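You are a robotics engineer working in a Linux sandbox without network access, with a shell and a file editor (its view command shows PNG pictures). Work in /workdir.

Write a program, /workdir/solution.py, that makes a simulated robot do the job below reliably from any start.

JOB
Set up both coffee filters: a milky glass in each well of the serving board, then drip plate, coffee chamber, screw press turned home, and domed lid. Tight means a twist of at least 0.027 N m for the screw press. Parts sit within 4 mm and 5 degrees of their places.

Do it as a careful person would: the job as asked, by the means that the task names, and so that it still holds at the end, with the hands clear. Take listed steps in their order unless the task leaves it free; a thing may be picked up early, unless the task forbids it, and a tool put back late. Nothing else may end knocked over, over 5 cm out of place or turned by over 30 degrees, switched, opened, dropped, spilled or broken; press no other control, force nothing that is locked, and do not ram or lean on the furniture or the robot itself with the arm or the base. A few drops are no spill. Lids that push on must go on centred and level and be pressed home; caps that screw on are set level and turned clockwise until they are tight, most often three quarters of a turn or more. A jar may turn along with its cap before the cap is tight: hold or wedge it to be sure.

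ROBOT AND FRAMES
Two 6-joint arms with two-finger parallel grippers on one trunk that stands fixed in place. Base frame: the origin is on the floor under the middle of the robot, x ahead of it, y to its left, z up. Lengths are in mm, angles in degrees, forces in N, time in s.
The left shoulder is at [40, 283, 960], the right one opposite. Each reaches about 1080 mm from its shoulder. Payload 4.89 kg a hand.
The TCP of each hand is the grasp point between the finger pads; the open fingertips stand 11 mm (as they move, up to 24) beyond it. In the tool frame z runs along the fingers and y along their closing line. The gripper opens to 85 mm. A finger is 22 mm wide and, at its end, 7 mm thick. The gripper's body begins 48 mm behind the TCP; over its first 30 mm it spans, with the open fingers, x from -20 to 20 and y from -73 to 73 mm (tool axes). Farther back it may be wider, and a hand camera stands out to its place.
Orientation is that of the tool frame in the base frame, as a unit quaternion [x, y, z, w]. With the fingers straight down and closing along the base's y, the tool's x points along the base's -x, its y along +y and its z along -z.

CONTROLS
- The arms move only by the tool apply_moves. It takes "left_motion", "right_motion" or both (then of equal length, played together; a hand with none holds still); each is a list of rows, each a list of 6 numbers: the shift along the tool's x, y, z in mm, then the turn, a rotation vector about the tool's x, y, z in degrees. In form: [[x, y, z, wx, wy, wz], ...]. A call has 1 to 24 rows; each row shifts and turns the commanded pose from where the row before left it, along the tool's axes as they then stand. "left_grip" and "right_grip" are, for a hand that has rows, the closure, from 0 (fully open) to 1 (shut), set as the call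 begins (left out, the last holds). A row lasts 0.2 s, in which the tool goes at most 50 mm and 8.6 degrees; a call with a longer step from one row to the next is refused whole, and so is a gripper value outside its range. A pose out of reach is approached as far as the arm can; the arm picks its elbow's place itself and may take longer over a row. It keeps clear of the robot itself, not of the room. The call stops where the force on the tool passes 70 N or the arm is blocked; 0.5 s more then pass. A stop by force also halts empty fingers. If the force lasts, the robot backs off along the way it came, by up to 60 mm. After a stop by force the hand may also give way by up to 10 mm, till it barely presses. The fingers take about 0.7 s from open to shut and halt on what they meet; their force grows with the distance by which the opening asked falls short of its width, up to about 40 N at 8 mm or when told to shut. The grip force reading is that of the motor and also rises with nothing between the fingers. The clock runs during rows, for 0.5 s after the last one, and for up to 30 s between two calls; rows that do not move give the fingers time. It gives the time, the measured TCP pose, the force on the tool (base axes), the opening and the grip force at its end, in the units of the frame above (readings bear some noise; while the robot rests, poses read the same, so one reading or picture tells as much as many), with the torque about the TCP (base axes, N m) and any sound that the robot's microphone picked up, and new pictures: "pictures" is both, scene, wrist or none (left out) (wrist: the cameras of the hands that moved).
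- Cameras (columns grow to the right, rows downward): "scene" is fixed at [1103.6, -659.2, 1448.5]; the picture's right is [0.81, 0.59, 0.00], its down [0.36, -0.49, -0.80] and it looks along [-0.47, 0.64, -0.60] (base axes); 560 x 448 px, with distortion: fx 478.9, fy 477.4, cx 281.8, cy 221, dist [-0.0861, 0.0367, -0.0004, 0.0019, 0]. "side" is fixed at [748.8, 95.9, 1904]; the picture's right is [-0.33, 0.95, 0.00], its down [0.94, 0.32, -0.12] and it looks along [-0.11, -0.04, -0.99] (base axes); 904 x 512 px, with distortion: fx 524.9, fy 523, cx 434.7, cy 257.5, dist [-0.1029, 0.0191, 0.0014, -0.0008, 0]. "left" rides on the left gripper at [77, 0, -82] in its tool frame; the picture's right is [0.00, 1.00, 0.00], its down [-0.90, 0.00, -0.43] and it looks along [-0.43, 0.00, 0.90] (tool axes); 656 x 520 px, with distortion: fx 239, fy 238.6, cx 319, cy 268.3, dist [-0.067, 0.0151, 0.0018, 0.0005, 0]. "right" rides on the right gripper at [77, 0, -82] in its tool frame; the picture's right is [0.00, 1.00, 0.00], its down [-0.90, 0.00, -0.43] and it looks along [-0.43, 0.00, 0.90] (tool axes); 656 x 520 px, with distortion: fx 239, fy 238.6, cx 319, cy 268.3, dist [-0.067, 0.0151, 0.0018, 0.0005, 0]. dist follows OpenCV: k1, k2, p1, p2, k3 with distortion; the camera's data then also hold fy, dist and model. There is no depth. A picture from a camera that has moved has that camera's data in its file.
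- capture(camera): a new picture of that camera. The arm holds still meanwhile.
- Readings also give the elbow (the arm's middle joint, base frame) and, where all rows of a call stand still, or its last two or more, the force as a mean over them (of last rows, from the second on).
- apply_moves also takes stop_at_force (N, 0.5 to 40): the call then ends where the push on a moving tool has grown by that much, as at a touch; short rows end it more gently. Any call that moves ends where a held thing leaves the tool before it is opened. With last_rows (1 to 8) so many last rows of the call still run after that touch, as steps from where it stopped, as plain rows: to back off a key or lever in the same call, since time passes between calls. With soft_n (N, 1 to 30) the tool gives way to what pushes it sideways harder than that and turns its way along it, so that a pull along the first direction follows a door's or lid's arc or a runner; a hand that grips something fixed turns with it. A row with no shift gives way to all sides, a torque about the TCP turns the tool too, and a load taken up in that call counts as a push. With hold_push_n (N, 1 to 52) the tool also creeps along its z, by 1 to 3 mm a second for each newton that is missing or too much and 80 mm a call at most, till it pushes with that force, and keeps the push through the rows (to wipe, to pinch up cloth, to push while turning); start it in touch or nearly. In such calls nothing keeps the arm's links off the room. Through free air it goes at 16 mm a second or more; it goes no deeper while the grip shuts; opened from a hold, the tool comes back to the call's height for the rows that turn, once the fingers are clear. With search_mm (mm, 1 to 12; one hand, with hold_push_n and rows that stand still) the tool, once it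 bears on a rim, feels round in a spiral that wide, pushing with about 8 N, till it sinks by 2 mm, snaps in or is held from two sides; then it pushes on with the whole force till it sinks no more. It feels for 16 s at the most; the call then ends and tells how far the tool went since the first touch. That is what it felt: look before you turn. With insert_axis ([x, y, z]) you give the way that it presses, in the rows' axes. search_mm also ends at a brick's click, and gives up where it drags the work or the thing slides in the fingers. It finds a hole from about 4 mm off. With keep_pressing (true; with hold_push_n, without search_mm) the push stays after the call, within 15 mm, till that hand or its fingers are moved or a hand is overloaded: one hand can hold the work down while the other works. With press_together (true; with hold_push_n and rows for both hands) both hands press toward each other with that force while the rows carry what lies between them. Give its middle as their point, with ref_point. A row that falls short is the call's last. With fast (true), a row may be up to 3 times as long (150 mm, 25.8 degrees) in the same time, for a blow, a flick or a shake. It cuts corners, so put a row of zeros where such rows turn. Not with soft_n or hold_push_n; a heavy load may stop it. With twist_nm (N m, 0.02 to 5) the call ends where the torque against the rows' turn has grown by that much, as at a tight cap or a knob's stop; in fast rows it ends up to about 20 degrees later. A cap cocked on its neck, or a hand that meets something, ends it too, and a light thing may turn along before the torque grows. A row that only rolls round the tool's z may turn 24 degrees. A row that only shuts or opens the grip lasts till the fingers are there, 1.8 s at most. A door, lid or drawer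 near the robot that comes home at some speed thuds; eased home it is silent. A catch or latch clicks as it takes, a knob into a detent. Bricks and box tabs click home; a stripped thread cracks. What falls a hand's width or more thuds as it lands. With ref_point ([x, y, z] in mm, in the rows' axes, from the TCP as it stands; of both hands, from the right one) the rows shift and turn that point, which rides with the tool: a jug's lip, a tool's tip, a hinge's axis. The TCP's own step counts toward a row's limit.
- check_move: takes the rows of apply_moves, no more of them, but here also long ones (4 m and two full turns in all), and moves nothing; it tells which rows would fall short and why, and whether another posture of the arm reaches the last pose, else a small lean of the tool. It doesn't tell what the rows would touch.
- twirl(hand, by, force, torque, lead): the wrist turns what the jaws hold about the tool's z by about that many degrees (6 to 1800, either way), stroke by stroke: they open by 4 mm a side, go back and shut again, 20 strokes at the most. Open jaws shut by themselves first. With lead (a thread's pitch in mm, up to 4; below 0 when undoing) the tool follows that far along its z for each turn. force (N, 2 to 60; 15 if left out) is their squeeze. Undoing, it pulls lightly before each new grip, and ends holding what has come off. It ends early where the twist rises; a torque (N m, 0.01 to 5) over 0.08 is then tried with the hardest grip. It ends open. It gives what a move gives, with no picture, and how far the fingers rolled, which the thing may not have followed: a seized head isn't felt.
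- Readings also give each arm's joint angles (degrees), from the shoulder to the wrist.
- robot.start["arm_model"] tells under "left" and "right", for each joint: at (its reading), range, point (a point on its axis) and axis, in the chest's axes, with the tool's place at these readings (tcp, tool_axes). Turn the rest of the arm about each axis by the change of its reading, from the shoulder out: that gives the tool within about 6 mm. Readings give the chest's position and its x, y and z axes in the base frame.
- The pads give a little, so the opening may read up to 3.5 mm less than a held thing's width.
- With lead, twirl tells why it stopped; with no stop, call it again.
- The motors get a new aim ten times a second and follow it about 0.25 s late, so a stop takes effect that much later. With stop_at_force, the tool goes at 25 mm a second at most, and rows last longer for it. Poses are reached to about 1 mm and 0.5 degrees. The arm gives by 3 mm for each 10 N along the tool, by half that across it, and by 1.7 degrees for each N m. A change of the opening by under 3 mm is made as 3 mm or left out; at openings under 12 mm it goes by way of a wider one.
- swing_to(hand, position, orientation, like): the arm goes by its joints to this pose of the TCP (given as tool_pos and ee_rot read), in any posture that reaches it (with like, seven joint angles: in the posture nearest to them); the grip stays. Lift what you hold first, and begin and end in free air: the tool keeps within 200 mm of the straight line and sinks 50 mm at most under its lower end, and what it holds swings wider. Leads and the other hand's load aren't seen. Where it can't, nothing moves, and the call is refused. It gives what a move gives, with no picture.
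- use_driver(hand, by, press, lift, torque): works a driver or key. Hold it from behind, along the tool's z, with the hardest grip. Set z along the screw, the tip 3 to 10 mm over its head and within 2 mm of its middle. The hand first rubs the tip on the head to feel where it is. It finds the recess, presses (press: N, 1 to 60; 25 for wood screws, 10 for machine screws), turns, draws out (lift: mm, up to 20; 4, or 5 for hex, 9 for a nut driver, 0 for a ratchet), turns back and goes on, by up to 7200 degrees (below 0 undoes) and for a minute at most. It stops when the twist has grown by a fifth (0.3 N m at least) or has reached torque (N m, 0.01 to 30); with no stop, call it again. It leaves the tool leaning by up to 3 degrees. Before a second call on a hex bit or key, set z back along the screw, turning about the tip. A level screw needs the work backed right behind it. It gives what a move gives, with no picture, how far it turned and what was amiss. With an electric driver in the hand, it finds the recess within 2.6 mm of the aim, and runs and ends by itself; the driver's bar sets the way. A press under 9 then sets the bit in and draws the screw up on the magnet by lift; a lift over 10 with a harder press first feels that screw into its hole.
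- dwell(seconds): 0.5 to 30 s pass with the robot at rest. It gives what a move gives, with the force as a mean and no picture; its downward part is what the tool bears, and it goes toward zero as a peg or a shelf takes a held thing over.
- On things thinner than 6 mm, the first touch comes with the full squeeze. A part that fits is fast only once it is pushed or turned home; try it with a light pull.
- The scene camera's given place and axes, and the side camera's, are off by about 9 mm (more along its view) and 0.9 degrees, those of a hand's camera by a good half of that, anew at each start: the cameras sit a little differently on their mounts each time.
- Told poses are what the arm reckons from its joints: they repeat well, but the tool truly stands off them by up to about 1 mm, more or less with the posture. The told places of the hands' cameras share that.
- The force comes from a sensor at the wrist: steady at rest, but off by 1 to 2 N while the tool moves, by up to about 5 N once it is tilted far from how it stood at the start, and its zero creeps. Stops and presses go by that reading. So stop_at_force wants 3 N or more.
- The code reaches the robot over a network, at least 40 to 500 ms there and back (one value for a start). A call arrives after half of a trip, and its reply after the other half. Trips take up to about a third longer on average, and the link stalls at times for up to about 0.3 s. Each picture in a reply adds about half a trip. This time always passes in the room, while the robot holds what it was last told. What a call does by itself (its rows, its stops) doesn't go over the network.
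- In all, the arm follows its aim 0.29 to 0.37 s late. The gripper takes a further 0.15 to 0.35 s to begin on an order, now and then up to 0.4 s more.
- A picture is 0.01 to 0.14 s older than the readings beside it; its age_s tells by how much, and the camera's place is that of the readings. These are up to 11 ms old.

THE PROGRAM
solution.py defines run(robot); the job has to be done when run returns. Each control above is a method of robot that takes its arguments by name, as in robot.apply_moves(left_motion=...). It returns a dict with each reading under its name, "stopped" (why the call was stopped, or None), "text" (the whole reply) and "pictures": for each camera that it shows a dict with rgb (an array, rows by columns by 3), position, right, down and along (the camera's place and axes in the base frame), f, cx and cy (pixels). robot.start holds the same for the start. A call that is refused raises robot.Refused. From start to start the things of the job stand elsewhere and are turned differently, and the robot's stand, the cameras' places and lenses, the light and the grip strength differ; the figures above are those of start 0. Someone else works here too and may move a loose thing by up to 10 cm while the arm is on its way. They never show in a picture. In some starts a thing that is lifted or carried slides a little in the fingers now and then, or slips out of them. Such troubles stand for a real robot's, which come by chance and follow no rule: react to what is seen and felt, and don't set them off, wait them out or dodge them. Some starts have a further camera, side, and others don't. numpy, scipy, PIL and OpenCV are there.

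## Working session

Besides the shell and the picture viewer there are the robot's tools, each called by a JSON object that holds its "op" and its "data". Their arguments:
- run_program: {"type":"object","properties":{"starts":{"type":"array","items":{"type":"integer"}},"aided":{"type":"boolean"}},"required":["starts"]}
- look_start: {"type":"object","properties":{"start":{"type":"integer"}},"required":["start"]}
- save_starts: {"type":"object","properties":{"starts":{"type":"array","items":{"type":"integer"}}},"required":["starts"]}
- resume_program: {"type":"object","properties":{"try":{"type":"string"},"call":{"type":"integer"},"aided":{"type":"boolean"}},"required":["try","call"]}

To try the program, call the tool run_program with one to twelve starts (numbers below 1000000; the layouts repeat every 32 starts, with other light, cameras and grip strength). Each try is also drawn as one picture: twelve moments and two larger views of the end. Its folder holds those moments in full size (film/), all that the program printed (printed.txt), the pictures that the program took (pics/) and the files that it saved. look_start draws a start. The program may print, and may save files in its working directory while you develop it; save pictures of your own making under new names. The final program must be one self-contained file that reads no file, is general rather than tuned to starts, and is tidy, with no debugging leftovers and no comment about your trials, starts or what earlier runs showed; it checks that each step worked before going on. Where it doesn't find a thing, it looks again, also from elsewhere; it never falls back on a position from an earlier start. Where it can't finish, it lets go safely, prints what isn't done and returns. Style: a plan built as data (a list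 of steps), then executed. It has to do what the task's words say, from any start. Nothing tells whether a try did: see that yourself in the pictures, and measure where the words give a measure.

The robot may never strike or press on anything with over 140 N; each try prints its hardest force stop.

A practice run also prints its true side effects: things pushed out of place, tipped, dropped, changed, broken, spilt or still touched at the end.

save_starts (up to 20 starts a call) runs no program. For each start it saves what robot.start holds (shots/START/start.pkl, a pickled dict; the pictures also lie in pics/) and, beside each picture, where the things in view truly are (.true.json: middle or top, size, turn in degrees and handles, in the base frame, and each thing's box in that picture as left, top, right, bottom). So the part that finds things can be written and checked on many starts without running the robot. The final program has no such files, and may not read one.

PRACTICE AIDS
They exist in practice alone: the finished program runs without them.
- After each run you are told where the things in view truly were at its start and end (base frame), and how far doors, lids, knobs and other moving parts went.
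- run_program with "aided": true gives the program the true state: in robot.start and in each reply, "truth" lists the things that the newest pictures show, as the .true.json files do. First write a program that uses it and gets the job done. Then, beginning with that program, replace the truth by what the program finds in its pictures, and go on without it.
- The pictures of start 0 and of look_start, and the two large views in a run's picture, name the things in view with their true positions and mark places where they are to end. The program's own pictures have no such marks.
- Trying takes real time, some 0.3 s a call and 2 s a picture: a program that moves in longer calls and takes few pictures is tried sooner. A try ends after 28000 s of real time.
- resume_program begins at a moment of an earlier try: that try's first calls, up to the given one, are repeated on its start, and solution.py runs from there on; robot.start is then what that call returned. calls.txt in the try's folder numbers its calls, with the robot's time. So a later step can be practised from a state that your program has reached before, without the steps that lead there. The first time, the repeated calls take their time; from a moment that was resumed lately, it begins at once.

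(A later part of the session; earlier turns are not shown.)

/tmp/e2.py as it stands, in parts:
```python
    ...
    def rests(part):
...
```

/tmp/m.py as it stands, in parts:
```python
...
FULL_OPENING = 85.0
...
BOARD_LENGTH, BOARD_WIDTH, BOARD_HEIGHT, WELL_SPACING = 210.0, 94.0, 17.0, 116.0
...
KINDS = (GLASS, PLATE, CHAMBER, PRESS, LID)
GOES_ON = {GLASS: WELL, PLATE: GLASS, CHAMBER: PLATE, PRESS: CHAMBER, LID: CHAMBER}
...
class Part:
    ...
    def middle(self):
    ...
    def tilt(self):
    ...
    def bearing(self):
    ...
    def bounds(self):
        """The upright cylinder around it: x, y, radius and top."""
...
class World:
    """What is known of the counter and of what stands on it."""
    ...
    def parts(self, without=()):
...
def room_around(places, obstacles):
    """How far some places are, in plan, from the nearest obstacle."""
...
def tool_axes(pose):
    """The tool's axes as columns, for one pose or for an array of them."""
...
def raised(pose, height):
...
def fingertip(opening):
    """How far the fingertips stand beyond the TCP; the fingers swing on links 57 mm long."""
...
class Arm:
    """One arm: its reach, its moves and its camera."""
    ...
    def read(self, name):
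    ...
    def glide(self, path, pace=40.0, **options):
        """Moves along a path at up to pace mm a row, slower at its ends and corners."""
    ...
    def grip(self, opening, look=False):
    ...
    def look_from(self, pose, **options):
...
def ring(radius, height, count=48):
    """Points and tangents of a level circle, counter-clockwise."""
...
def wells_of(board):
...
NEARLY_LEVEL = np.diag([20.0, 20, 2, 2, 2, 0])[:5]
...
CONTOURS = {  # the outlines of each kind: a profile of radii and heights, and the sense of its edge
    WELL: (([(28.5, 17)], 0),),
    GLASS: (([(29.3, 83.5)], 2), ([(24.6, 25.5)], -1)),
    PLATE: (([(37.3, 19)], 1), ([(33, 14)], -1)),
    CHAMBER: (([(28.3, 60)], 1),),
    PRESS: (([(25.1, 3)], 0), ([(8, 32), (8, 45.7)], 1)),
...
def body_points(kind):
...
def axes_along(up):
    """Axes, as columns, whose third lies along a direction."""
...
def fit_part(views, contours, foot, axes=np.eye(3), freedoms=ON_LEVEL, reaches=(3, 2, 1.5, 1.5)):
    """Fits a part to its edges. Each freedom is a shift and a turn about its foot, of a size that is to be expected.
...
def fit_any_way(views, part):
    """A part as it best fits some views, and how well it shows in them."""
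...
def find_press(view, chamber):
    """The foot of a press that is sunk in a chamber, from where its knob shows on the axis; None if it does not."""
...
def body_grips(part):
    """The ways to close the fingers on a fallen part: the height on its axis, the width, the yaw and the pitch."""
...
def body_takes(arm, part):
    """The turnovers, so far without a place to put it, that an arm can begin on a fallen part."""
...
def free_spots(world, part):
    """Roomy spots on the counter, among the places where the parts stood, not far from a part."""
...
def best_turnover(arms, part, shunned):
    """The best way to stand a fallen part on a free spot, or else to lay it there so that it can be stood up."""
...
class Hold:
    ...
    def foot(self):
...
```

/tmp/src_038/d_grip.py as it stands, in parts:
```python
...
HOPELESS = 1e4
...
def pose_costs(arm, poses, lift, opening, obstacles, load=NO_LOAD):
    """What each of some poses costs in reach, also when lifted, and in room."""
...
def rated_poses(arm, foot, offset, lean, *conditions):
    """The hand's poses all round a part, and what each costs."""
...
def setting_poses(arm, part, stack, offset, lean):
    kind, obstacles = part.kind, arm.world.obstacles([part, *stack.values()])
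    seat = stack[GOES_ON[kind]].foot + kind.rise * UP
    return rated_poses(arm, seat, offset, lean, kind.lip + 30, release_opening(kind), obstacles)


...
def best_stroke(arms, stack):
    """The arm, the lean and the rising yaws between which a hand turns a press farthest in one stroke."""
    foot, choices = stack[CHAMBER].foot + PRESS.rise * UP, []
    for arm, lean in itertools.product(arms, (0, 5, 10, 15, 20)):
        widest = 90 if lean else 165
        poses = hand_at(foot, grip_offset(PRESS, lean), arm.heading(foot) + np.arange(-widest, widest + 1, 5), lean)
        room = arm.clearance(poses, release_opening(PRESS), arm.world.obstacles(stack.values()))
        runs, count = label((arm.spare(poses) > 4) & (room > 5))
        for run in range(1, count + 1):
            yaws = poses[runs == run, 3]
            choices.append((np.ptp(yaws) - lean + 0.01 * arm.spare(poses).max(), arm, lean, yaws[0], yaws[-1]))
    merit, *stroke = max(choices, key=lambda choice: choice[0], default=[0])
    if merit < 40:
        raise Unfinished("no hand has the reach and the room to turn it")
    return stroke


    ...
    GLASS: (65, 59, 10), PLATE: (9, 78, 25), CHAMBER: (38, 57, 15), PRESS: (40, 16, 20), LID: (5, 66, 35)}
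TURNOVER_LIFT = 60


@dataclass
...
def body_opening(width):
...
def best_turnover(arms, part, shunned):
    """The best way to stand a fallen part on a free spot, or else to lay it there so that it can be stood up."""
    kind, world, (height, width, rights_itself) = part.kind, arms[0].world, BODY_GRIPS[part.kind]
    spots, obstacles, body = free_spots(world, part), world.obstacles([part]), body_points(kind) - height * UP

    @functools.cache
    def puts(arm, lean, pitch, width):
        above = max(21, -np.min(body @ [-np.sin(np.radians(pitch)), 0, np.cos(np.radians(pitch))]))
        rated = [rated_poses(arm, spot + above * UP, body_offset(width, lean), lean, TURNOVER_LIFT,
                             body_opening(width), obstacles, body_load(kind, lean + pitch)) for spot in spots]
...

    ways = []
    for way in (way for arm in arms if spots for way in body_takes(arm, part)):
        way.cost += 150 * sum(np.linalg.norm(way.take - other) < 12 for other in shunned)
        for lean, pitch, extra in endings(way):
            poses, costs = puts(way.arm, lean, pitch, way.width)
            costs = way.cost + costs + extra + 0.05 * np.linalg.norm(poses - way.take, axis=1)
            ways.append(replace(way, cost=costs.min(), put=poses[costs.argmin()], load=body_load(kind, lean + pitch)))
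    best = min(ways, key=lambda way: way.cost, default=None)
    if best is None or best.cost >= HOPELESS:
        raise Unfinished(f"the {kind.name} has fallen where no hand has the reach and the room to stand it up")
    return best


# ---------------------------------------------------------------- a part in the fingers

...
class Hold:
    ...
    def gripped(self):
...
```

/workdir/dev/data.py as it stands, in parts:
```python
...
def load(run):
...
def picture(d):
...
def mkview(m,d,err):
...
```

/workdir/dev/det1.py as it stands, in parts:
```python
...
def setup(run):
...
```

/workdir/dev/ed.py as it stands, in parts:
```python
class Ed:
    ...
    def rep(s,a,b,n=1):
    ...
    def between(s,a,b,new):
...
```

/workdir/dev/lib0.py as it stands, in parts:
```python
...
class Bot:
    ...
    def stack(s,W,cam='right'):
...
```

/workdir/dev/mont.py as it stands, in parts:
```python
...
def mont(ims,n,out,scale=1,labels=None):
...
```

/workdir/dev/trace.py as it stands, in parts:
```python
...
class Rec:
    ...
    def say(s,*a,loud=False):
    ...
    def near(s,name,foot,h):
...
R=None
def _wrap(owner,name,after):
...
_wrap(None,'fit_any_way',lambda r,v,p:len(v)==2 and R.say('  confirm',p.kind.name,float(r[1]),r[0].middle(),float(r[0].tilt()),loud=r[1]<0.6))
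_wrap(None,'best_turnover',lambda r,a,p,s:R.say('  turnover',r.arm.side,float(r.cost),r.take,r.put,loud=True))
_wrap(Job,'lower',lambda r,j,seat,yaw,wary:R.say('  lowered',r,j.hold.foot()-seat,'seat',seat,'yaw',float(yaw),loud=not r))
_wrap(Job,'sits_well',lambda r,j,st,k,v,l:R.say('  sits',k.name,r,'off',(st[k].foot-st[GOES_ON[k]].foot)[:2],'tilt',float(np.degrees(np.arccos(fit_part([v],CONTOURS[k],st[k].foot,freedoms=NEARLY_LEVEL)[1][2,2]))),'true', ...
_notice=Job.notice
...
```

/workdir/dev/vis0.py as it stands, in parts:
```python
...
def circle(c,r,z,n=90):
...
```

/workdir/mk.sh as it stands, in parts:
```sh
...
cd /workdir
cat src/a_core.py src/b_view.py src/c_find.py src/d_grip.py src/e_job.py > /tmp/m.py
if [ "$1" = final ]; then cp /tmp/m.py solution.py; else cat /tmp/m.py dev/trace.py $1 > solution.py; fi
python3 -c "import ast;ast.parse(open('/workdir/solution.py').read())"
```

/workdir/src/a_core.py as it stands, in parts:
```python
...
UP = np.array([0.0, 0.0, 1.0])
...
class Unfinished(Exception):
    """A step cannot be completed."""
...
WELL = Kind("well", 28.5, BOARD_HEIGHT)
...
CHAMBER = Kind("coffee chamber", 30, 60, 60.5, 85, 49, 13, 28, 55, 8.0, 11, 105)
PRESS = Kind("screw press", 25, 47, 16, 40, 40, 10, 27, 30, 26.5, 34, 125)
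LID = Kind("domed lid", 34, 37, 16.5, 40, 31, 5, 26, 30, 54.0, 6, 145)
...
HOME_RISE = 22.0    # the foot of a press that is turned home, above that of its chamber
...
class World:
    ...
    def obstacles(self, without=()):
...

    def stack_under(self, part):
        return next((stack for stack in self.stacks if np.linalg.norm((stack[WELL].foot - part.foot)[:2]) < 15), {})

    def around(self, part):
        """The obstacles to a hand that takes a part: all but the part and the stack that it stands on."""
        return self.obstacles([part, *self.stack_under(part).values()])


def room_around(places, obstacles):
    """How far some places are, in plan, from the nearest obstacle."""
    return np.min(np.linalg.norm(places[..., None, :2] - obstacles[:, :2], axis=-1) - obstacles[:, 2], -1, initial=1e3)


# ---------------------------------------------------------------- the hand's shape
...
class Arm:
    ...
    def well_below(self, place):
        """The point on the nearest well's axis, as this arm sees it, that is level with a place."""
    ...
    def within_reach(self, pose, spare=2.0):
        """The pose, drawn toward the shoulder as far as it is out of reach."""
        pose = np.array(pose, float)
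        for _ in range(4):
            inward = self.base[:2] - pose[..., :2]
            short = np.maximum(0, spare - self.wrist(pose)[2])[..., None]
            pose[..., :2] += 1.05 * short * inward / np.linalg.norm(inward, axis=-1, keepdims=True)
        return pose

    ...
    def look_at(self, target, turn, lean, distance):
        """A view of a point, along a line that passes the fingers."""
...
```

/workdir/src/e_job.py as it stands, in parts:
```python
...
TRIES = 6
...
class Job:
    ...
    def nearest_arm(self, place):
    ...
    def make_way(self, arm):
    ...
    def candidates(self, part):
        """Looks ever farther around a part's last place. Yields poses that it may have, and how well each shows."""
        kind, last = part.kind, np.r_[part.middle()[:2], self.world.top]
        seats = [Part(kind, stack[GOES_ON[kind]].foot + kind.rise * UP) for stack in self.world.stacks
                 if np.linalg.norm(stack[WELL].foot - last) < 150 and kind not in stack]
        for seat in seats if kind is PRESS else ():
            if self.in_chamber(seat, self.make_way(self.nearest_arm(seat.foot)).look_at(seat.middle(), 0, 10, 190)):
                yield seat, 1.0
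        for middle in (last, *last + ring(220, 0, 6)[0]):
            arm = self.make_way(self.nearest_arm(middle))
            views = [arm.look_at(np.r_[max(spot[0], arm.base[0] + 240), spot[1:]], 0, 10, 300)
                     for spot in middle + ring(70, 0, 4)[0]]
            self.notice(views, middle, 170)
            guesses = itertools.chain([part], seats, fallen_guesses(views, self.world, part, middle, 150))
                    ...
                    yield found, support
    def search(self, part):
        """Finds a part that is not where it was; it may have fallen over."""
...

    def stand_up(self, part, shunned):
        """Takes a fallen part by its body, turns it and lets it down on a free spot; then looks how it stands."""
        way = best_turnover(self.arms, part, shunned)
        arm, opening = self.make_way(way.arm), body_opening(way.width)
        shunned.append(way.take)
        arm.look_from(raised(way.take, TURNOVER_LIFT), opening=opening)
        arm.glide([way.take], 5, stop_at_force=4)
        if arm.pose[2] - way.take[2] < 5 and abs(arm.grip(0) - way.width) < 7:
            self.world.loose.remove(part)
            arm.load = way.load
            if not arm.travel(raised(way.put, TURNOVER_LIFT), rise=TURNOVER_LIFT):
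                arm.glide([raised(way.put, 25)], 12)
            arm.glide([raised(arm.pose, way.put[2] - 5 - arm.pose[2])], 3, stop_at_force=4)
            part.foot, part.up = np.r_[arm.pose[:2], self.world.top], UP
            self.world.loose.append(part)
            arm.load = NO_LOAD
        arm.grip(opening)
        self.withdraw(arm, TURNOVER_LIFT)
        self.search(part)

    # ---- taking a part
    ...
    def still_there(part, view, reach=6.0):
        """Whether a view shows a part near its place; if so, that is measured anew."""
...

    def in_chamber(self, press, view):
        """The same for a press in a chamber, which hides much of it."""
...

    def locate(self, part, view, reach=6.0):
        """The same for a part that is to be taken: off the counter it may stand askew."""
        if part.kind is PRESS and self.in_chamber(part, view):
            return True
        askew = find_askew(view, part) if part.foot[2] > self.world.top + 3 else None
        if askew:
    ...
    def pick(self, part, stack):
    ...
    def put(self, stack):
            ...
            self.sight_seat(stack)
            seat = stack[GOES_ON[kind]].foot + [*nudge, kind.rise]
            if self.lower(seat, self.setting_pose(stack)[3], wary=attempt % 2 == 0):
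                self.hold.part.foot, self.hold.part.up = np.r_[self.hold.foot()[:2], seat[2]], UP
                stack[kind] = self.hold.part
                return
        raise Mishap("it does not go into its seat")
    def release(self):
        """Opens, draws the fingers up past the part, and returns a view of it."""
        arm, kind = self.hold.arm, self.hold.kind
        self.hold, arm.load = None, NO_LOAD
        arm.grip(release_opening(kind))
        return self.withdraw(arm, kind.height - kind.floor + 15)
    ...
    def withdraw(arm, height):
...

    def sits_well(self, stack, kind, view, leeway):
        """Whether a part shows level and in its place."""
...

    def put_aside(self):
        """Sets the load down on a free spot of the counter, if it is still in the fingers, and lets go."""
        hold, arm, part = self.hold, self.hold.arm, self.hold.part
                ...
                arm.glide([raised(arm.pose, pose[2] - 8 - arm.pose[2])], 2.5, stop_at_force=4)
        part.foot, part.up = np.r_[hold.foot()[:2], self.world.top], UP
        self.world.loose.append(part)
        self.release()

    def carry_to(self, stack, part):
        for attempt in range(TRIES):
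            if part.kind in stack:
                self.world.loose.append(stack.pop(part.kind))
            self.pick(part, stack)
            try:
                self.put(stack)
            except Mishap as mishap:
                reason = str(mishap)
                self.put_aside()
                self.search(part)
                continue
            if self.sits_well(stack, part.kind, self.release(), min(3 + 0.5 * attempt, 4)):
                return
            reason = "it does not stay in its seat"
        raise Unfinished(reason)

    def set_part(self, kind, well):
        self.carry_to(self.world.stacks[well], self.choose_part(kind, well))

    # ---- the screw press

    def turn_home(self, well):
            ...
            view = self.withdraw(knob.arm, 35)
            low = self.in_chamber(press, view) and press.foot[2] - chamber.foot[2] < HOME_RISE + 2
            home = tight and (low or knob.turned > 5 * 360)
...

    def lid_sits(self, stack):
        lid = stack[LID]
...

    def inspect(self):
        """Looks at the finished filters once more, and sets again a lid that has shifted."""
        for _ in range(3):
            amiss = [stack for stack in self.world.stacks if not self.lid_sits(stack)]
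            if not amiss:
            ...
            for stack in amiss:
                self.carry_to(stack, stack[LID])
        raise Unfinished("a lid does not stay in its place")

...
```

```bash
cd /workdir && cat > /tmp/t.py <<'EOF'
import sys; sys.path[:0]=['/workdir/dev']
from det1 import *
import re
class Rb: pass
run='039_start65'
L,P,errs,b=setup(run)
rb=Rb(); rb.start=dict(L[0]['reply'],pictures={q['cam']:picture(q) for q in P if q['n']==0})
w=m.World(top=b[2]); w.stacks=[{m.WELL:m.Part(m.WELL,x)} for x in m.wells_of(b)]
for s in w.stacks:
    for k in m.KINDS: s[k]=m.Part(k,s[m.GOES_ON[k]].foot+k.rise*m.UP)
tr=open('runs/'+run+'/trace.txt').read()
f=lambda s:np.array(s.split(),float)
w.places=[f(x) for x in re.findall(r'  part [a-z ]+\[(.*?)\]',tr)]; w.clutter=np.array([f(x) for x in re.findall(r'clutter \[(.*?)\]',tr)])
s=min(w.stacks,key=lambda s:s[m.WELL].foot[0]); s.pop(m.LID)
arms=[m.Arm(rb,s,w) for s in('left','right')]
V=[mkview(m,p,errs[p['cam']]) for p in P if p['n'] in(425,426)]
best=None
for be in range(0,360,30):
    up=np.array([np.sin(np.radians(133))*np.cos(np.radians(be)),np.sin(np.radians(133))*np.sin(np.radians(be)),np.cos(np.radians(133))])
    p,sup=m.fit_any_way(V,m.Part(m.LID,np.array([524,-78,819])-18.5*up,up))
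    if best is None or sup>best[1]: best=p,sup
p=best[0]; print(p.middle(),p.tilt(),p.bearing(),best[1]); w.loose=[p]
print(m.free_spots(w,p))
for a in arms:
    for y in m.body_takes(a,p): print(a.side,round(y.cost),y.take,y.pitch)
try: y=m.best_turnover(arms,p,[]); print(y)
except Exception as e: print(e)
import pickle; pickle.dump((rb.start,w,p),open('/tmp/case65.pkl','wb'))
print(list(m.body_grips(p)))
EOF
python3 /tmp/t.py
```

```text
[522.04 -77.37 822.97] 130.84120737249128 41.74275968101578 0.6791666666666667
[array([481.7 , -47.5 , 799.49]), array([451.7 , -92.5 , 799.49]), array([ 451.7 , -152.5 ,  799.49]), array([421.7 , -47.5 , 799.49]), array([ 406.7 , -107.5 ,  799.49]), array([ 406.7 , -167.5 ,  799.49]), array([376.7 , -62.5 , 799.49]), array([ 361.7 , -122.5 ,  799.49]), array([ 346.7 , -167.5 ,  799.49]), array([601.7 , -32.5 , 799.49]), array([739.7, -23.7, 799.4]), array([661.7 , -32.5 , 799.49])]
the domed lid has fallen where no hand has the reach and the room to stand it up
[(5, 66, np.float64(41.74275968101578), np.float64(130.84120737249128)), (5, 66, np.float64(221.74275968101577), np.float64(-130.84120737249128))]
```

```bash
cd /workdir && cat > /tmp/p3.py <<'EOF'
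import sys; sys.path.insert(0,'dev')
from ed import Ed
with Ed('a_core.py') as e:
    e.between('    def stack_under(self, part):','\n\ndef room_around','''    def around(self, part):
        """The obstacles to a hand that takes a part: all but the part and the stack that it stands on."""
        beneath = [stack for stack in self.stacks if np.linalg.norm((stack[WELL].foot - part.foot)[:2]) < 15]
        return self.obstacles([part] + [other for stack in beneath for other in stack.values()])


def seat_on(stack, kind):
    """Where the foot of a part belongs on a stack."""
    return stack[GOES_ON[kind]].foot + kind.rise * UP
''')
with Ed('d_grip.py') as e:
    e.rep('''    seat = stack[GOES_ON[kind]].foot + kind.rise * UP
    return rated_poses(arm, seat, offset''','''    return rated_poses(arm, seat_on(stack, kind), offset''')
    e.rep("foot, choices = stack[CHAMBER].foot + PRESS.rise * UP, []","foot, choices = seat_on(stack, PRESS), []")
with Ed('e_job.py') as e:
    e.between('        seats = [Part(kind, stack[GOES_ON','        for middle in (last','''        seats = [Part(kind, seat_on(stack, kind)) for stack in self.world.stacks
                 if np.linalg.norm(stack[WELL].foot - last) < 150]
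''')
    e.between('    def in_chamber(self','    def locate','')
    e.rep('''        if part.kind is PRESS and self.in_chamber(part, view):
            return True
''','')
    e.rep("seat = stack[GOES_ON[kind]].foot + [*nudge, kind.rise]","seat = seat_on(stack, kind) + [*nudge, 0]")
    e.rep("                stack[kind] = self.hold.part\n","")
    e.rep('''        arm, kind = self.hold.arm, self.hold.kind
        self.hold, arm.load''','''        arm, kind = self.hold.arm, self.hold.kind
        self.world.loose.append(self.hold.part)
        self.hold, arm.load''')
    e.between('    def sits_well(','    def put_aside','''    def press_is_below(self, rise, press, chamber, view):
        """Whether a view shows a press in a chamber, with its foot less than so much above the chamber's."""
        foot = find_press(view, chamber.foot) if self.still_there(chamber, view) else None
        if foot is not None:
            press.foot, press.up = foot, UP
        return foot is not None and foot[2] - chamber.foot[2] < rise

    def sits_well(self, stack, part, view, leeway):
        """Whether a view shows a part level and in its place."""
        under = stack[GOES_ON[part.kind]]
        if part.kind is PRESS:
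            return self.press_is_below(PRESS.rise + 4, part, under, view)
        if not self.still_there(part, view):
            return False
        axes = fit_part([view], CONTOURS[part.kind], part.foot, freedoms=NEARLY_LEVEL)[1]
        return axes[2, 2] > np.cos(np.radians(leeway + 1)) and np.linalg.norm((part.foot - under.foot)[:2]) < leeway

    def shows_seated(self, stack, part):
        """The same from up to three sides, and also over the middle of its well."""
        seat = seat_on(stack, part.kind)
        arm = self.make_way(self.nearest_arm(seat))
        return any(self.sits_well(stack, part, arm.look_at(seat, turn, 10, 190), 4)
                   and np.linalg.norm(part.foot - arm.well_below(part.foot)) < 5 for turn in (0, 40, -40))

    def has_caught(self, stack, part):
        """Whether a part is a press that sits on the thread, so that lifting it would lift the chamber."""
        return part.kind is PRESS and self.shows_seated(stack, part)

''')
    e.rep('''        self.world.loose.append(part)
        self.release()
''','''        self.release()
''')
    e.between('    def carry_to(','    def set_part','''    def carry_to(self, stack, part):
        for attempt in range(TRIES):
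            self.pick(part, stack)
            try:
                self.put(stack)
            except Mishap as mishap:
                reason = str(mishap)
                self.put_aside()
                if self.has_caught(stack, part):
                    break
                self.search(part)
            else:
                reason, leeway = "it does not stay in its seat", min(3 + 0.5 * attempt, 4)
                if self.sits_well(stack, part, self.release(), leeway) or self.has_caught(stack, part):
                    break
        else:
            raise Unfinished(reason)
        self.world.loose.remove(part)
        stack[part.kind] = part

''')
    e.rep("low = self.in_chamber(press, view) and press.foot[2] - chamber.foot[2] < HOME_RISE + 2","low = self.press_is_below(HOME_RISE + 2, press, chamber, view)")
    e.between('    def lid_sits(','    def inspect','')
    e.rep("if not self.lid_sits(stack)]","if not self.shows_seated(stack, stack[LID])]")
    e.rep('''                self.carry_to(stack, stack[LID])
''','''                self.world.loose.append(stack.pop(LID))
                self.carry_to(stack, self.world.loose[-1])
''')
s=open('dev/trace.py').read()
a=s.index("_wrap(Job,'sits_well'"); b=s.index("\n",a)
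s=s[:a]+"_wrap(Job,'sits_well',lambda r,j,st,p,v,l:R.say('  sits',p.kind.name,r,'off',(p.foot-st[GOES_ON[p.kind]].foot)[:2],'tilt',float(np.degrees(np.arccos(fit_part([v],CONTOURS[p.kind],p.foot,freedoms=NEARLY_LEVEL)[1][2,2]))),'true',*R.near(p.kind.name,p.foot,p.kind.height),loud=not r))"+s[b:]
open('dev/trace.py','w').write(s)
EOF
python3 /tmp/p3.py && ./mk.sh && grep -n "GOES_ON" src/*.py
```

```text
src/a_core.py:58:GOES_ON = {GLASS: WELL, PLATE: GLASS, CHAMBER: PLATE, PRESS: CHAMBER, LID: CHAMBER}
src/a_core.py:129:    return stack[GOES_ON[kind]].foot + kind.rise * UP
src/e_job.py:263:        hold, under = self.hold, stack[GOES_ON[self.hold.kind]]
src/e_job.py:324:        under = stack[GOES_ON[part.kind]]
```

```bash
cd /workdir && python3 - <<'EOF'
import sys; sys.path.insert(0,'dev')
from ed import Ed
with Ed('e_job.py') as e:
    e.between('    def shows_seated(','    def has_caught','''    def shows_seated(self, stack, part):
        """The same, looking from up to three sides."""
        seat = seat_on(stack, part.kind)
        arm = self.make_way(self.nearest_arm(seat))
        return any(self.sits_well(stack, part, arm.look_at(seat, turn, 10, 190), 4) for turn in (0, 40, -40))

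''')
EOF
grep -H -A0 -E "left the tool|slipped|thud|left the" runs/0*/trace.txt | cut -c1-220 | grep -v -E "runs/0(21|22|25)" | head -50; cat dev/mkresume.py
```

```text
runs/016_start6/trace.txt: 37   140s !! set_part/carry_to/put/sight_seat/look_from stopped in row 6 (left hand): the held thing left the tool; the commanded pose is now the measured one []
--
runs/019_start9/trace.txt: 36   142s !! set_part/carry_to/put/sight_seat/look_from stopped in row 9 (left hand): the held thing left the tool; the commanded pose is now the measured one []
--
--
--
runs/024_start9/trace.txt:114   370s !! set_part/carry_to/put/sight_seat/look_from stopped in row 6 (left hand): the held thing left the tool; the commanded pose is now the measured one []
--
--
--
--
--
runs/039_start65/trace.txt:406   917s !! set_part/carry_to/put/sight_seat/look_from None ['heard: thud']
# mkresume.py RUN CALL KIND -> /tmp/xr.py : fakes the Job's knowledge at that call from the truth, searches for KIND, and goes on with the plan
import sys; sys.path[:0]=['/workdir/dev']
from det1 import *
run,n,kname=sys.argv[1],int(sys.argv[2]),sys.argv[3]; L,P,errs,b=setup(run); kind=getattr(m,kname)
wells={}
for cam in errs: wells[cam]=m.wells_of(m.fit_board([mkview(m,p,errs[cam]) for p in P if p['cam']==cam and p['tag'].startswith('calibrate')],b)[0])
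tr=open('/workdir/runs/%s/trace.txt'%run).read().split('\n')
num=lambda l:[float(x) for x in l[l.index('[')+1:l.index(']')].split()]
first=[(l.split('part ')[1].split(' [')[0],num(l)) for l in tr if '   part ' in l]; clutter=[num(l) for l in tr if '   clutter' in l]
B=[num(l) for l in tr if ' board [' in l and l.count('[')==2]; board=np.r_[b[:3],B[0][3]]
done=[l.split('== ')[1] for l in tr if '== ' in l and int(l.split()[0])<n]; drop=[num(l) for l in tr if 'LET GO' in l and int(l.split()[0])==n][0]
took=[num(l) for l in tr if 'reach True' in l and int(l.split()[0])<=n]; kinds=[]; 
for l in tr:
    if '== ' in l: cur=l
    if 'reach True' in l and int(l.split()[0])<=n: kinds.append((cur,num(l)))
loose=list(first); seen=set()
for cur,at in kinds:
    if cur not in seen: seen.add(cur); loose.remove(min([p for p in loose if p[0] in cur],key=lambda p:np.linalg.norm(np.subtract(p[1][:2],at[:2]))))
open('/tmp/xr.py','w').write(f'''
def _fake(job):
    K={{k.name:k for k in KINDS}}; job.take_board(np.array({board.tolist()})); job.high_up=1060.0
    for arm in job.arms: arm.camera_error[:]={ {c:e.tolist() for c,e in errs.items()} }[arm.side]; arm.wells=np.array({ {c:w.tolist() for c,w in wells.items()} }[arm.side])
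    w=job.world; w.clutter=np.reshape({clutter},(-1,4)); w.places=[np.array(p) for _,p in {first}]; w.loose=[Part(K[k],np.array(p)) for k,p in {loose}]
    for title in {done[3:-1]}:
        k=[k for k in KINDS if k.name in title][0]; st=w.stacks[int(title.split('filter ')[1][0])-1]
        st[k]=Part(k,st[GOES_ON[k]].foot+(HOME_RISE if 'turn' in title else k.rise)*UP)
    arm=min(job.arms,key=lambda a:np.linalg.norm(a.pose[:3]-{drop})); job.withdraw(arm,40)
    part=Part({kname},np.r_[{drop[:2]},w.top]); w.loose.append(part); job.search(part); job.carry_to(w.stacks[{int(done[-1][-1])-1}],part)
_make_plan=lambda:[Step('resume',_fake)]
''')
print(done[-1],loose)
```

```bash
cd /workdir && cat > /tmp/p4.py <<'EOF'
import sys; sys.path.insert(0,'dev')
from ed import Ed
with Ed('d_grip.py') as e:
    e.rep("TURNOVER_LIFT = 60\n","TURNOVER_LIFT = 60\nSHOVE = 55\n")
    e.rep('''    """The best way to stand a fallen part on a free spot, or else to lay it there so that it can be stood up."""''',
          '''    """The best way to stand a fallen part on a free spot, or to lay it there for another go; None if there is none."""''')
    e.between('''    best = min(ways, key=lambda way: way.cost, default=None)''','''# ---------------------------------------------------------------- a part in the fingers''','''    return min((way for way in ways if way.cost < HOPELESS), key=lambda way: way.cost, default=None)


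def best_shove(arms, part, shunned):
    """The arm, and the poses between which its shut fingers push a hemmed-in part to where it has more room."""
    kind, world, middle, shoves = part.kind, arms[0].world, part.middle(), []
    centres = middle + np.array([[-0.3], [0], [0.3]]) * kind.height * part.up
    body = np.array([[x, y, kind.radius, part.bounds()[3]] for x, y, _ in centres])
    obstacles = world.obstacles([part])
    for way in ring(1, 0, 16)[0]:
        rooms = [room_around(centres + far * way, obstacles).min() - kind.radius for far in np.linspace(0, SHOVE, 6)]
        if min(rooms) < min(rooms[0], 5) - 2:
            continue
        behind = middle - (np.max((middle - centres) @ way) + kind.radius) * way
        for arm, gap, height in itertools.product(arms, (12, 25, 40), (6, BOARD_HEIGHT + 5)):
            tip = np.r_[(behind - gap * way)[:2], world.top + height]
            starts, costs = rated_poses(arm, tip, fingertip(0) * UP, 0, TURNOVER_LIFT, 0, np.vstack([obstacles, body]))
            ends = starts + np.r_[(gap + SHOVE) * way, 0, 0]
            costs += sum(pose_costs(arm, poses, 0, 0, obstacles) for poses in ((starts + ends) / 2, ends))
            costs += pose_costs(arm, raised(ends, TURNOVER_LIFT), 0, FULL_OPENING, obstacles)
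            costs += height + 150 * sum(np.linalg.norm(other[:2] - tip[:2]) < 12 for other in shunned)
            shoves.append((costs.min() - 5 * min(rooms[-1], 50), arm, starts[costs.argmin()], ends[costs.argmin()]))
    cost, *shove = min(shoves, key=lambda shove: shove[0], default=[HOPELESS])
    if cost > HOPELESS / 2:
        raise Unfinished(f"the {kind.name} has fallen where no hand has the reach and the room to stand it up")
    return shove


''')
with Ed('e_job.py') as e:
    e.between('    def stand_up(self, part, shunned):','        arm.look_from(raised(way.take','''    def stand_up(self, part, shunned):
        """Stands a fallen part up, or first gives it the room for that; then looks how it rests."""
        way = best_turnover(self.arms, part, shunned)
        shunned.append(self.turn_over(part, way) if way else self.shove(part, *best_shove(self.arms, part, shunned)))
        self.search(part)

    def shove(self, part, arm, start, end):
        """Pushes a part along the counter with shut fingers. Returns the pose that this began from."""
        self.make_way(arm).grip(0)
        arm.look_from(raised(start, TURNOVER_LIFT))
        if not arm.glide([start], 5, stop_at_force=4):
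            arm.glide([end], 5, stop_at_force=6)
            part.foot = part.foot + SHOVE * (arm.pose - start)[:3] / np.linalg.norm(end - start)
        self.withdraw(arm, TURNOVER_LIFT)
        return start

    def turn_over(self, part, way):
        """Takes a part by its body, turns it and lets it down on a free spot. Returns the pose that it was taken in."""
        arm, opening = self.make_way(way.arm), body_opening(way.width)
''')
    e.rep('''        self.withdraw(arm, TURNOVER_LIFT)
        self.search(part)
''','''        self.withdraw(arm, TURNOVER_LIFT)
        return way.take
''')
    e.rep('''        """Sets the load down on a free spot of the counter, if it is still in the fingers, and lets go."""''',
          '''        """Sets the load down on a free spot of the counter and lets go. Tells whether it was still in the fingers."""''')
    e.rep('''        part.foot, part.up = np.r_[hold.foot()[:2], self.world.top], UP
        self.release()
''','''        part.foot, part.up, gripped = np.r_[hold.foot()[:2], self.world.top], UP, hold.gripped()
        self.release()
        return gripped
''')
    e.rep('''                self.put_aside()
                if self.has_caught(stack, part):
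                    break
''','''                if self.put_aside():
                    self.mend(stack, GOES_ON[part.kind])
                elif self.has_caught(stack, part):
                    break
''')
    e.rep('''    def set_part(self''','''    def mend(self, stack, kind):
        """Sets a part again that no longer shows in its seat. Tells whether that was needed."""
        if kind is WELL or self.shows_seated(stack, stack[kind]):
            return False
        self.world.loose.append(stack.pop(kind))
        self.carry_to(stack, self.world.loose[-1])
        return True

    def set_part(self''')
    e.between('            amiss = [stack','        raise Unfinished("a lid does not stay','''            if not any(self.mend(stack, LID) for stack in self.world.stacks):
                return
''')
    e.rep('''        for _ in range(3):
            if not any(self.mend''','''        for _ in range(4):
            if not any(self.mend''')
s=open('dev/trace.py').read()
s=s.replace("lambda r,a,p,s:R.say('  turnover',r.arm.side,float(r.cost),r.take,r.put,loud=True))","lambda r,a,p,s:R.say('  turnover',*((r.arm.side,float(r.cost),r.take,r.put) if r else (None,)),loud=True))\n_wrap(None,'best_shove',lambda r,a,p,s:R.say('  shove',r[0].side,r[1],r[2],loud=True))")
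open('dev/trace.py','w').write(s)
EOF
python3 /tmp/p4.py && ./mk.sh && cat > /tmp/t.py <<'EOF'
import sys; sys.path[:0]=['/workdir/dev']
from det1 import *
import pickle
class Rb: pass
rb=Rb(); rb.start,w,p=pickle.load(open('/tmp/case65.pkl','rb'))
K={k.name:k for k in (m.WELL,*m.KINDS)}
for q in w.parts()+[s[k] for s in w.stacks for k in s]: q.kind=K[q.kind.name]
w.stacks=[{K[k.name]:v for k,v in s.items()} for s in w.stacks]
arms=[m.Arm(rb,s,w) for s in('left','right')]
t0=time.time(); r=m.best_shove(arms,p,[]); print(r[0].side,r[1],r[2],time.time()-t0)
p.foot=p.foot+55*(r[2]-r[1])[:3]/np.linalg.norm(r[2]-r[1]); y=m.best_turnover(arms,p,[]); print(y.cost,y.take,y.put)
# random fallen poses near the board
rng=np.random.default_rng(0); stat={}
full=w.stacks; 
for trial in range(60):
    k=m.KINDS[trial%5]; tilt=np.radians({m.GLASS:87,m.PLATE:180,m.CHAMBER:89,m.PRESS:112,m.LID:133}[k]); be=rng.uniform(0,6.28)
    w.stacks=[{kk:m.Part(kk,m.np.array(s[m.WELL].foot)+h*m.UP) for kk,h in zip((m.WELL,*m.KINDS),(0,8,87,95,117,149)) if kk is m.WELL or m.KINDS.index(kk)<m.KINDS.index(k)+i} for i,s in enumerate(full)]
    up=np.array([np.sin(tilt)*np.cos(be),np.sin(tilt)*np.sin(be),np.cos(tilt)]); body=m.body_points(k)@m.axes_along(up).T
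    w.loose=[]
    while True:
        foot=np.r_[np.array([640,-155])+rng.uniform(-170,170,2),w.top-body[:,2].min()]
        room=m.room_around(foot+body,w.obstacles()).min()
        if 0<room<12: break
    q=m.Part(k,foot,up); w.loose=[q]; out=[]
    for n in range(3):
        y=m.best_turnover(arms,q,[])
        if y: out.append('turn'); break
        try: r=m.best_shove(arms,q,[]); q.foot=q.foot+55*(r[2]-r[1])[:3]/np.linalg.norm(r[2]-r[1]); out.append('shove')
        except m.Unfinished: out.append('STUCK'); break
    stat.setdefault(k.name,[]).append('+'.join(out))
for k,v in stat.items(): print(k,v)
EOF
timeout 570 python3 /tmp/t.py
```

```text
left [ 463.79 -135.62  845.65  -72.74    0.  ] [530.97 -68.45 845.65 -72.74   0.  ] 0.785675048828125
67.53560824045216 [557.9  -41.18 836.11  41.74 -55.  ] [597.48 -30.17 826.24 -28.92  40.  ]
milky glass ['turn', 'turn', 'turn', 'STUCK', 'turn', 'turn', 'shove+turn', 'STUCK', 'turn', 'turn', 'turn', 'turn']
drip plate ['turn', 'turn', 'turn', 'turn', 'turn', 'turn', 'STUCK', 'turn', 'turn', 'turn', 'turn', 'turn']
coffee chamber ['turn', 'turn', 'turn', 'turn', 'turn', 'turn', 'turn', 'turn', 'turn', 'turn', 'turn', 'turn']
screw press ['turn', 'STUCK', 'turn', 'turn', 'STUCK', 'turn', 'STUCK', 'turn', 'turn', 'turn', 'turn', 'shove+STUCK']
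domed lid ['turn', 'STUCK', 'shove+turn', 'shove+STUCK', 'turn', 'turn', 'turn', 'turn', 'turn', 'turn', 'STUCK', 'turn']
```

```bash
cd /workdir && cat > dev/shovetest.py <<'EOF'
import sys; sys.path[:0]=['/workdir/dev']
from det1 import *
import pickle,cv2
class Rb: pass
rb=Rb(); rb.start,w,p=pickle.load(open('/tmp/case65.pkl','rb'))
K={k.name:k for k in (m.WELL,*m.KINDS)}
for q in w.parts()+[s[k] for s in w.stacks for k in s]: q.kind=K[q.kind.name]
w.stacks=[{K[k.name]:v for k,v in s.items()} for s in w.stacks]
arms=[m.Arm(rb,s,w) for s in('left','right')]
rng=np.random.default_rng(0); stat={}; ims=[]; labs=[]
full=w.stacks
def draw(q,trail):
    im=np.full((400,450,3),255,np.uint8); px=lambda p:(int(p[0]-415),int(355+p[1])) 
    for x,y,r,t in w.obstacles([q]): cv2.circle(im,px((x,y)),int(r),(int(250-1.3*(t-800)),)*3,-1)
    for foot in trail:
        for b in (foot+m.body_points(q.kind)@m.axes_along(q.up).T)[::3]: cv2.circle(im,px(b),1,(255,0,0) if foot is trail[0] else (0,0,255),-1)
    return im
for trial in range(60):
    k=m.KINDS[trial%5]; tilt=np.radians({m.GLASS:87,m.PLATE:180,m.CHAMBER:89,m.PRESS:112,m.LID:133}[k]); be=rng.uniform(0,6.28)
    w.stacks=[{kk:m.Part(kk,m.np.array(s[m.WELL].foot)+h*m.UP) for kk,h in zip((m.WELL,*m.KINDS),(0,8,87,95,117,149)) if kk is m.WELL or m.KINDS.index(kk)<m.KINDS.index(k)+i} for i,s in enumerate(full)]
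    up=np.array([np.sin(tilt)*np.cos(be),np.sin(tilt)*np.sin(be),np.cos(tilt)]); body=m.body_points(k)@m.axes_along(up).T
    w.loose=[]
    while True:
        foot=np.r_[np.array([640,-155])+rng.uniform(-170,170,2),w.top-body[:,2].min()]
        room=m.room_around(foot+body,w.obstacles()).min()
        if 0<room<12: break
    q=m.Part(k,foot,up); w.loose=[q]; out=[]; trail=[foot]
    for n in range(4):
        y=m.best_turnover(arms,q,[])
        if y: out.append('turn'); break
        try: r=m.best_shove(arms,q,[]); q.foot=q.foot+m.SHOVE*(r[2]-r[1])[:3]/np.linalg.norm(r[2]-r[1]); out.append('shove'); trail.append(q.foot)
        except m.Unfinished: out.append('STUCK'); break
    stat.setdefault(k.name,[]).append('+'.join(out))
    if out!=['turn']: ims.append(draw(q,trail)); labs.append(k.name+' '+'+'.join(out))
for k,v in stat.items(): print(k,v)
for i,l in zip(ims,labs): cv2.putText(i,l,(5,390),0,0.5,(0,0,0),1)
mont(ims,4,'/tmp/o.png')
EOF
timeout 570 python3 dev/shovetest.py
```

```text
milky glass ['turn', 'turn', 'turn', 'STUCK', 'turn', 'turn', 'shove+turn', 'STUCK', 'turn', 'turn', 'turn', 'turn']
drip plate ['turn', 'turn', 'turn', 'turn', 'turn', 'turn', 'STUCK', 'turn', 'turn', 'turn', 'turn', 'turn']
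coffee chamber ['turn', 'turn', 'turn', 'turn', 'turn', 'turn', 'turn', 'turn', 'turn', 'turn', 'turn', 'turn']
screw press ['turn', 'STUCK', 'turn', 'turn', 'STUCK', 'turn', 'STUCK', 'turn', 'turn', 'turn', 'turn', 'shove+STUCK']
domed lid ['turn', 'STUCK', 'shove+turn', 'shove+STUCK', 'turn', 'turn', 'turn', 'turn', 'turn', 'turn', 'STUCK', 'turn']
```

View /tmp/o.png

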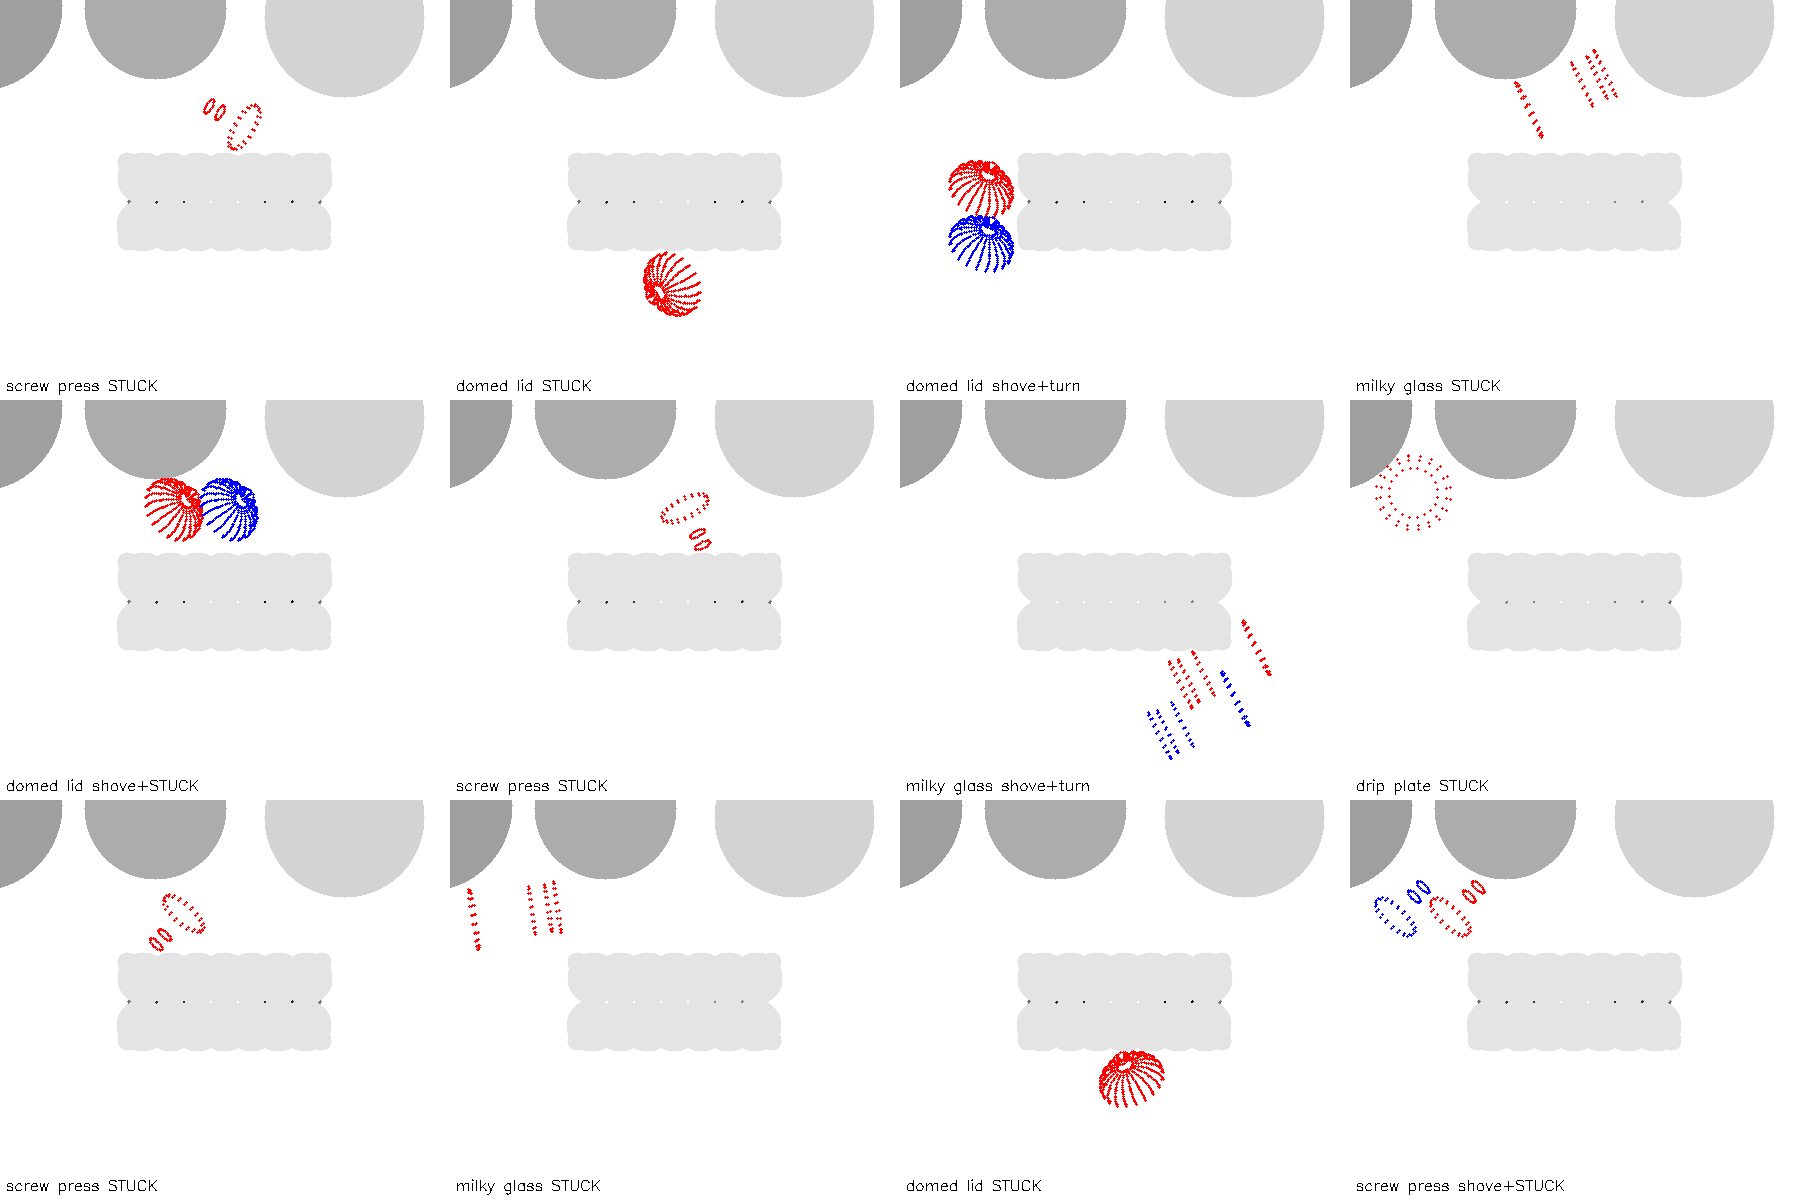

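```bash
cd /workdir && python3 - <<'EOF'
import sys; sys.path.insert(0,'dev')
from ed import Ed
with Ed('d_grip.py') as e:
    e.between('        for arm, gap, height in itertools.product','            ends = starts','''        for arm, lean, gap, height in itertools.product(arms, (0, -30, 30), (12, 30), (6, BOARD_HEIGHT + 5)):
            tip = np.r_[(behind - gap * way)[:2], world.top + height + abs(lean) / 6]
            offset = -fingertip(0) * tool_axes(np.r_[0, 0, 0, 0, lean])[:, 2]
            starts, costs = rated_poses(arm, tip, offset, lean, TURNOVER_LIFT, 0, np.vstack([obstacles, body]))
''')
    e.rep("costs += height + 150","costs += height + abs(lean) + 150")
EOF
./mk.sh; timeout 570 python3 dev/shovetest.py
```

```text
milky glass ['turn', 'turn', 'turn', 'STUCK', 'turn', 'turn', 'shove+turn', 'STUCK', 'turn', 'turn', 'turn', 'turn']
drip plate ['turn', 'turn', 'turn', 'turn', 'turn', 'turn', 'STUCK', 'turn', 'turn', 'turn', 'turn', 'turn']
coffee chamber ['turn', 'turn', 'turn', 'turn', 'turn', 'turn', 'turn', 'turn', 'turn', 'turn', 'turn', 'turn']
screw press ['turn', 'shove+STUCK', 'turn', 'turn', 'shove+turn', 'turn', 'shove+turn', 'turn', 'turn', 'turn', 'turn', 'shove+STUCK']
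domed lid ['turn', 'shove+turn', 'shove+turn', 'shove+STUCK', 'turn', 'turn', 'turn', 'turn', 'turn', 'turn', 'shove+shove+turn', 'turn']
```

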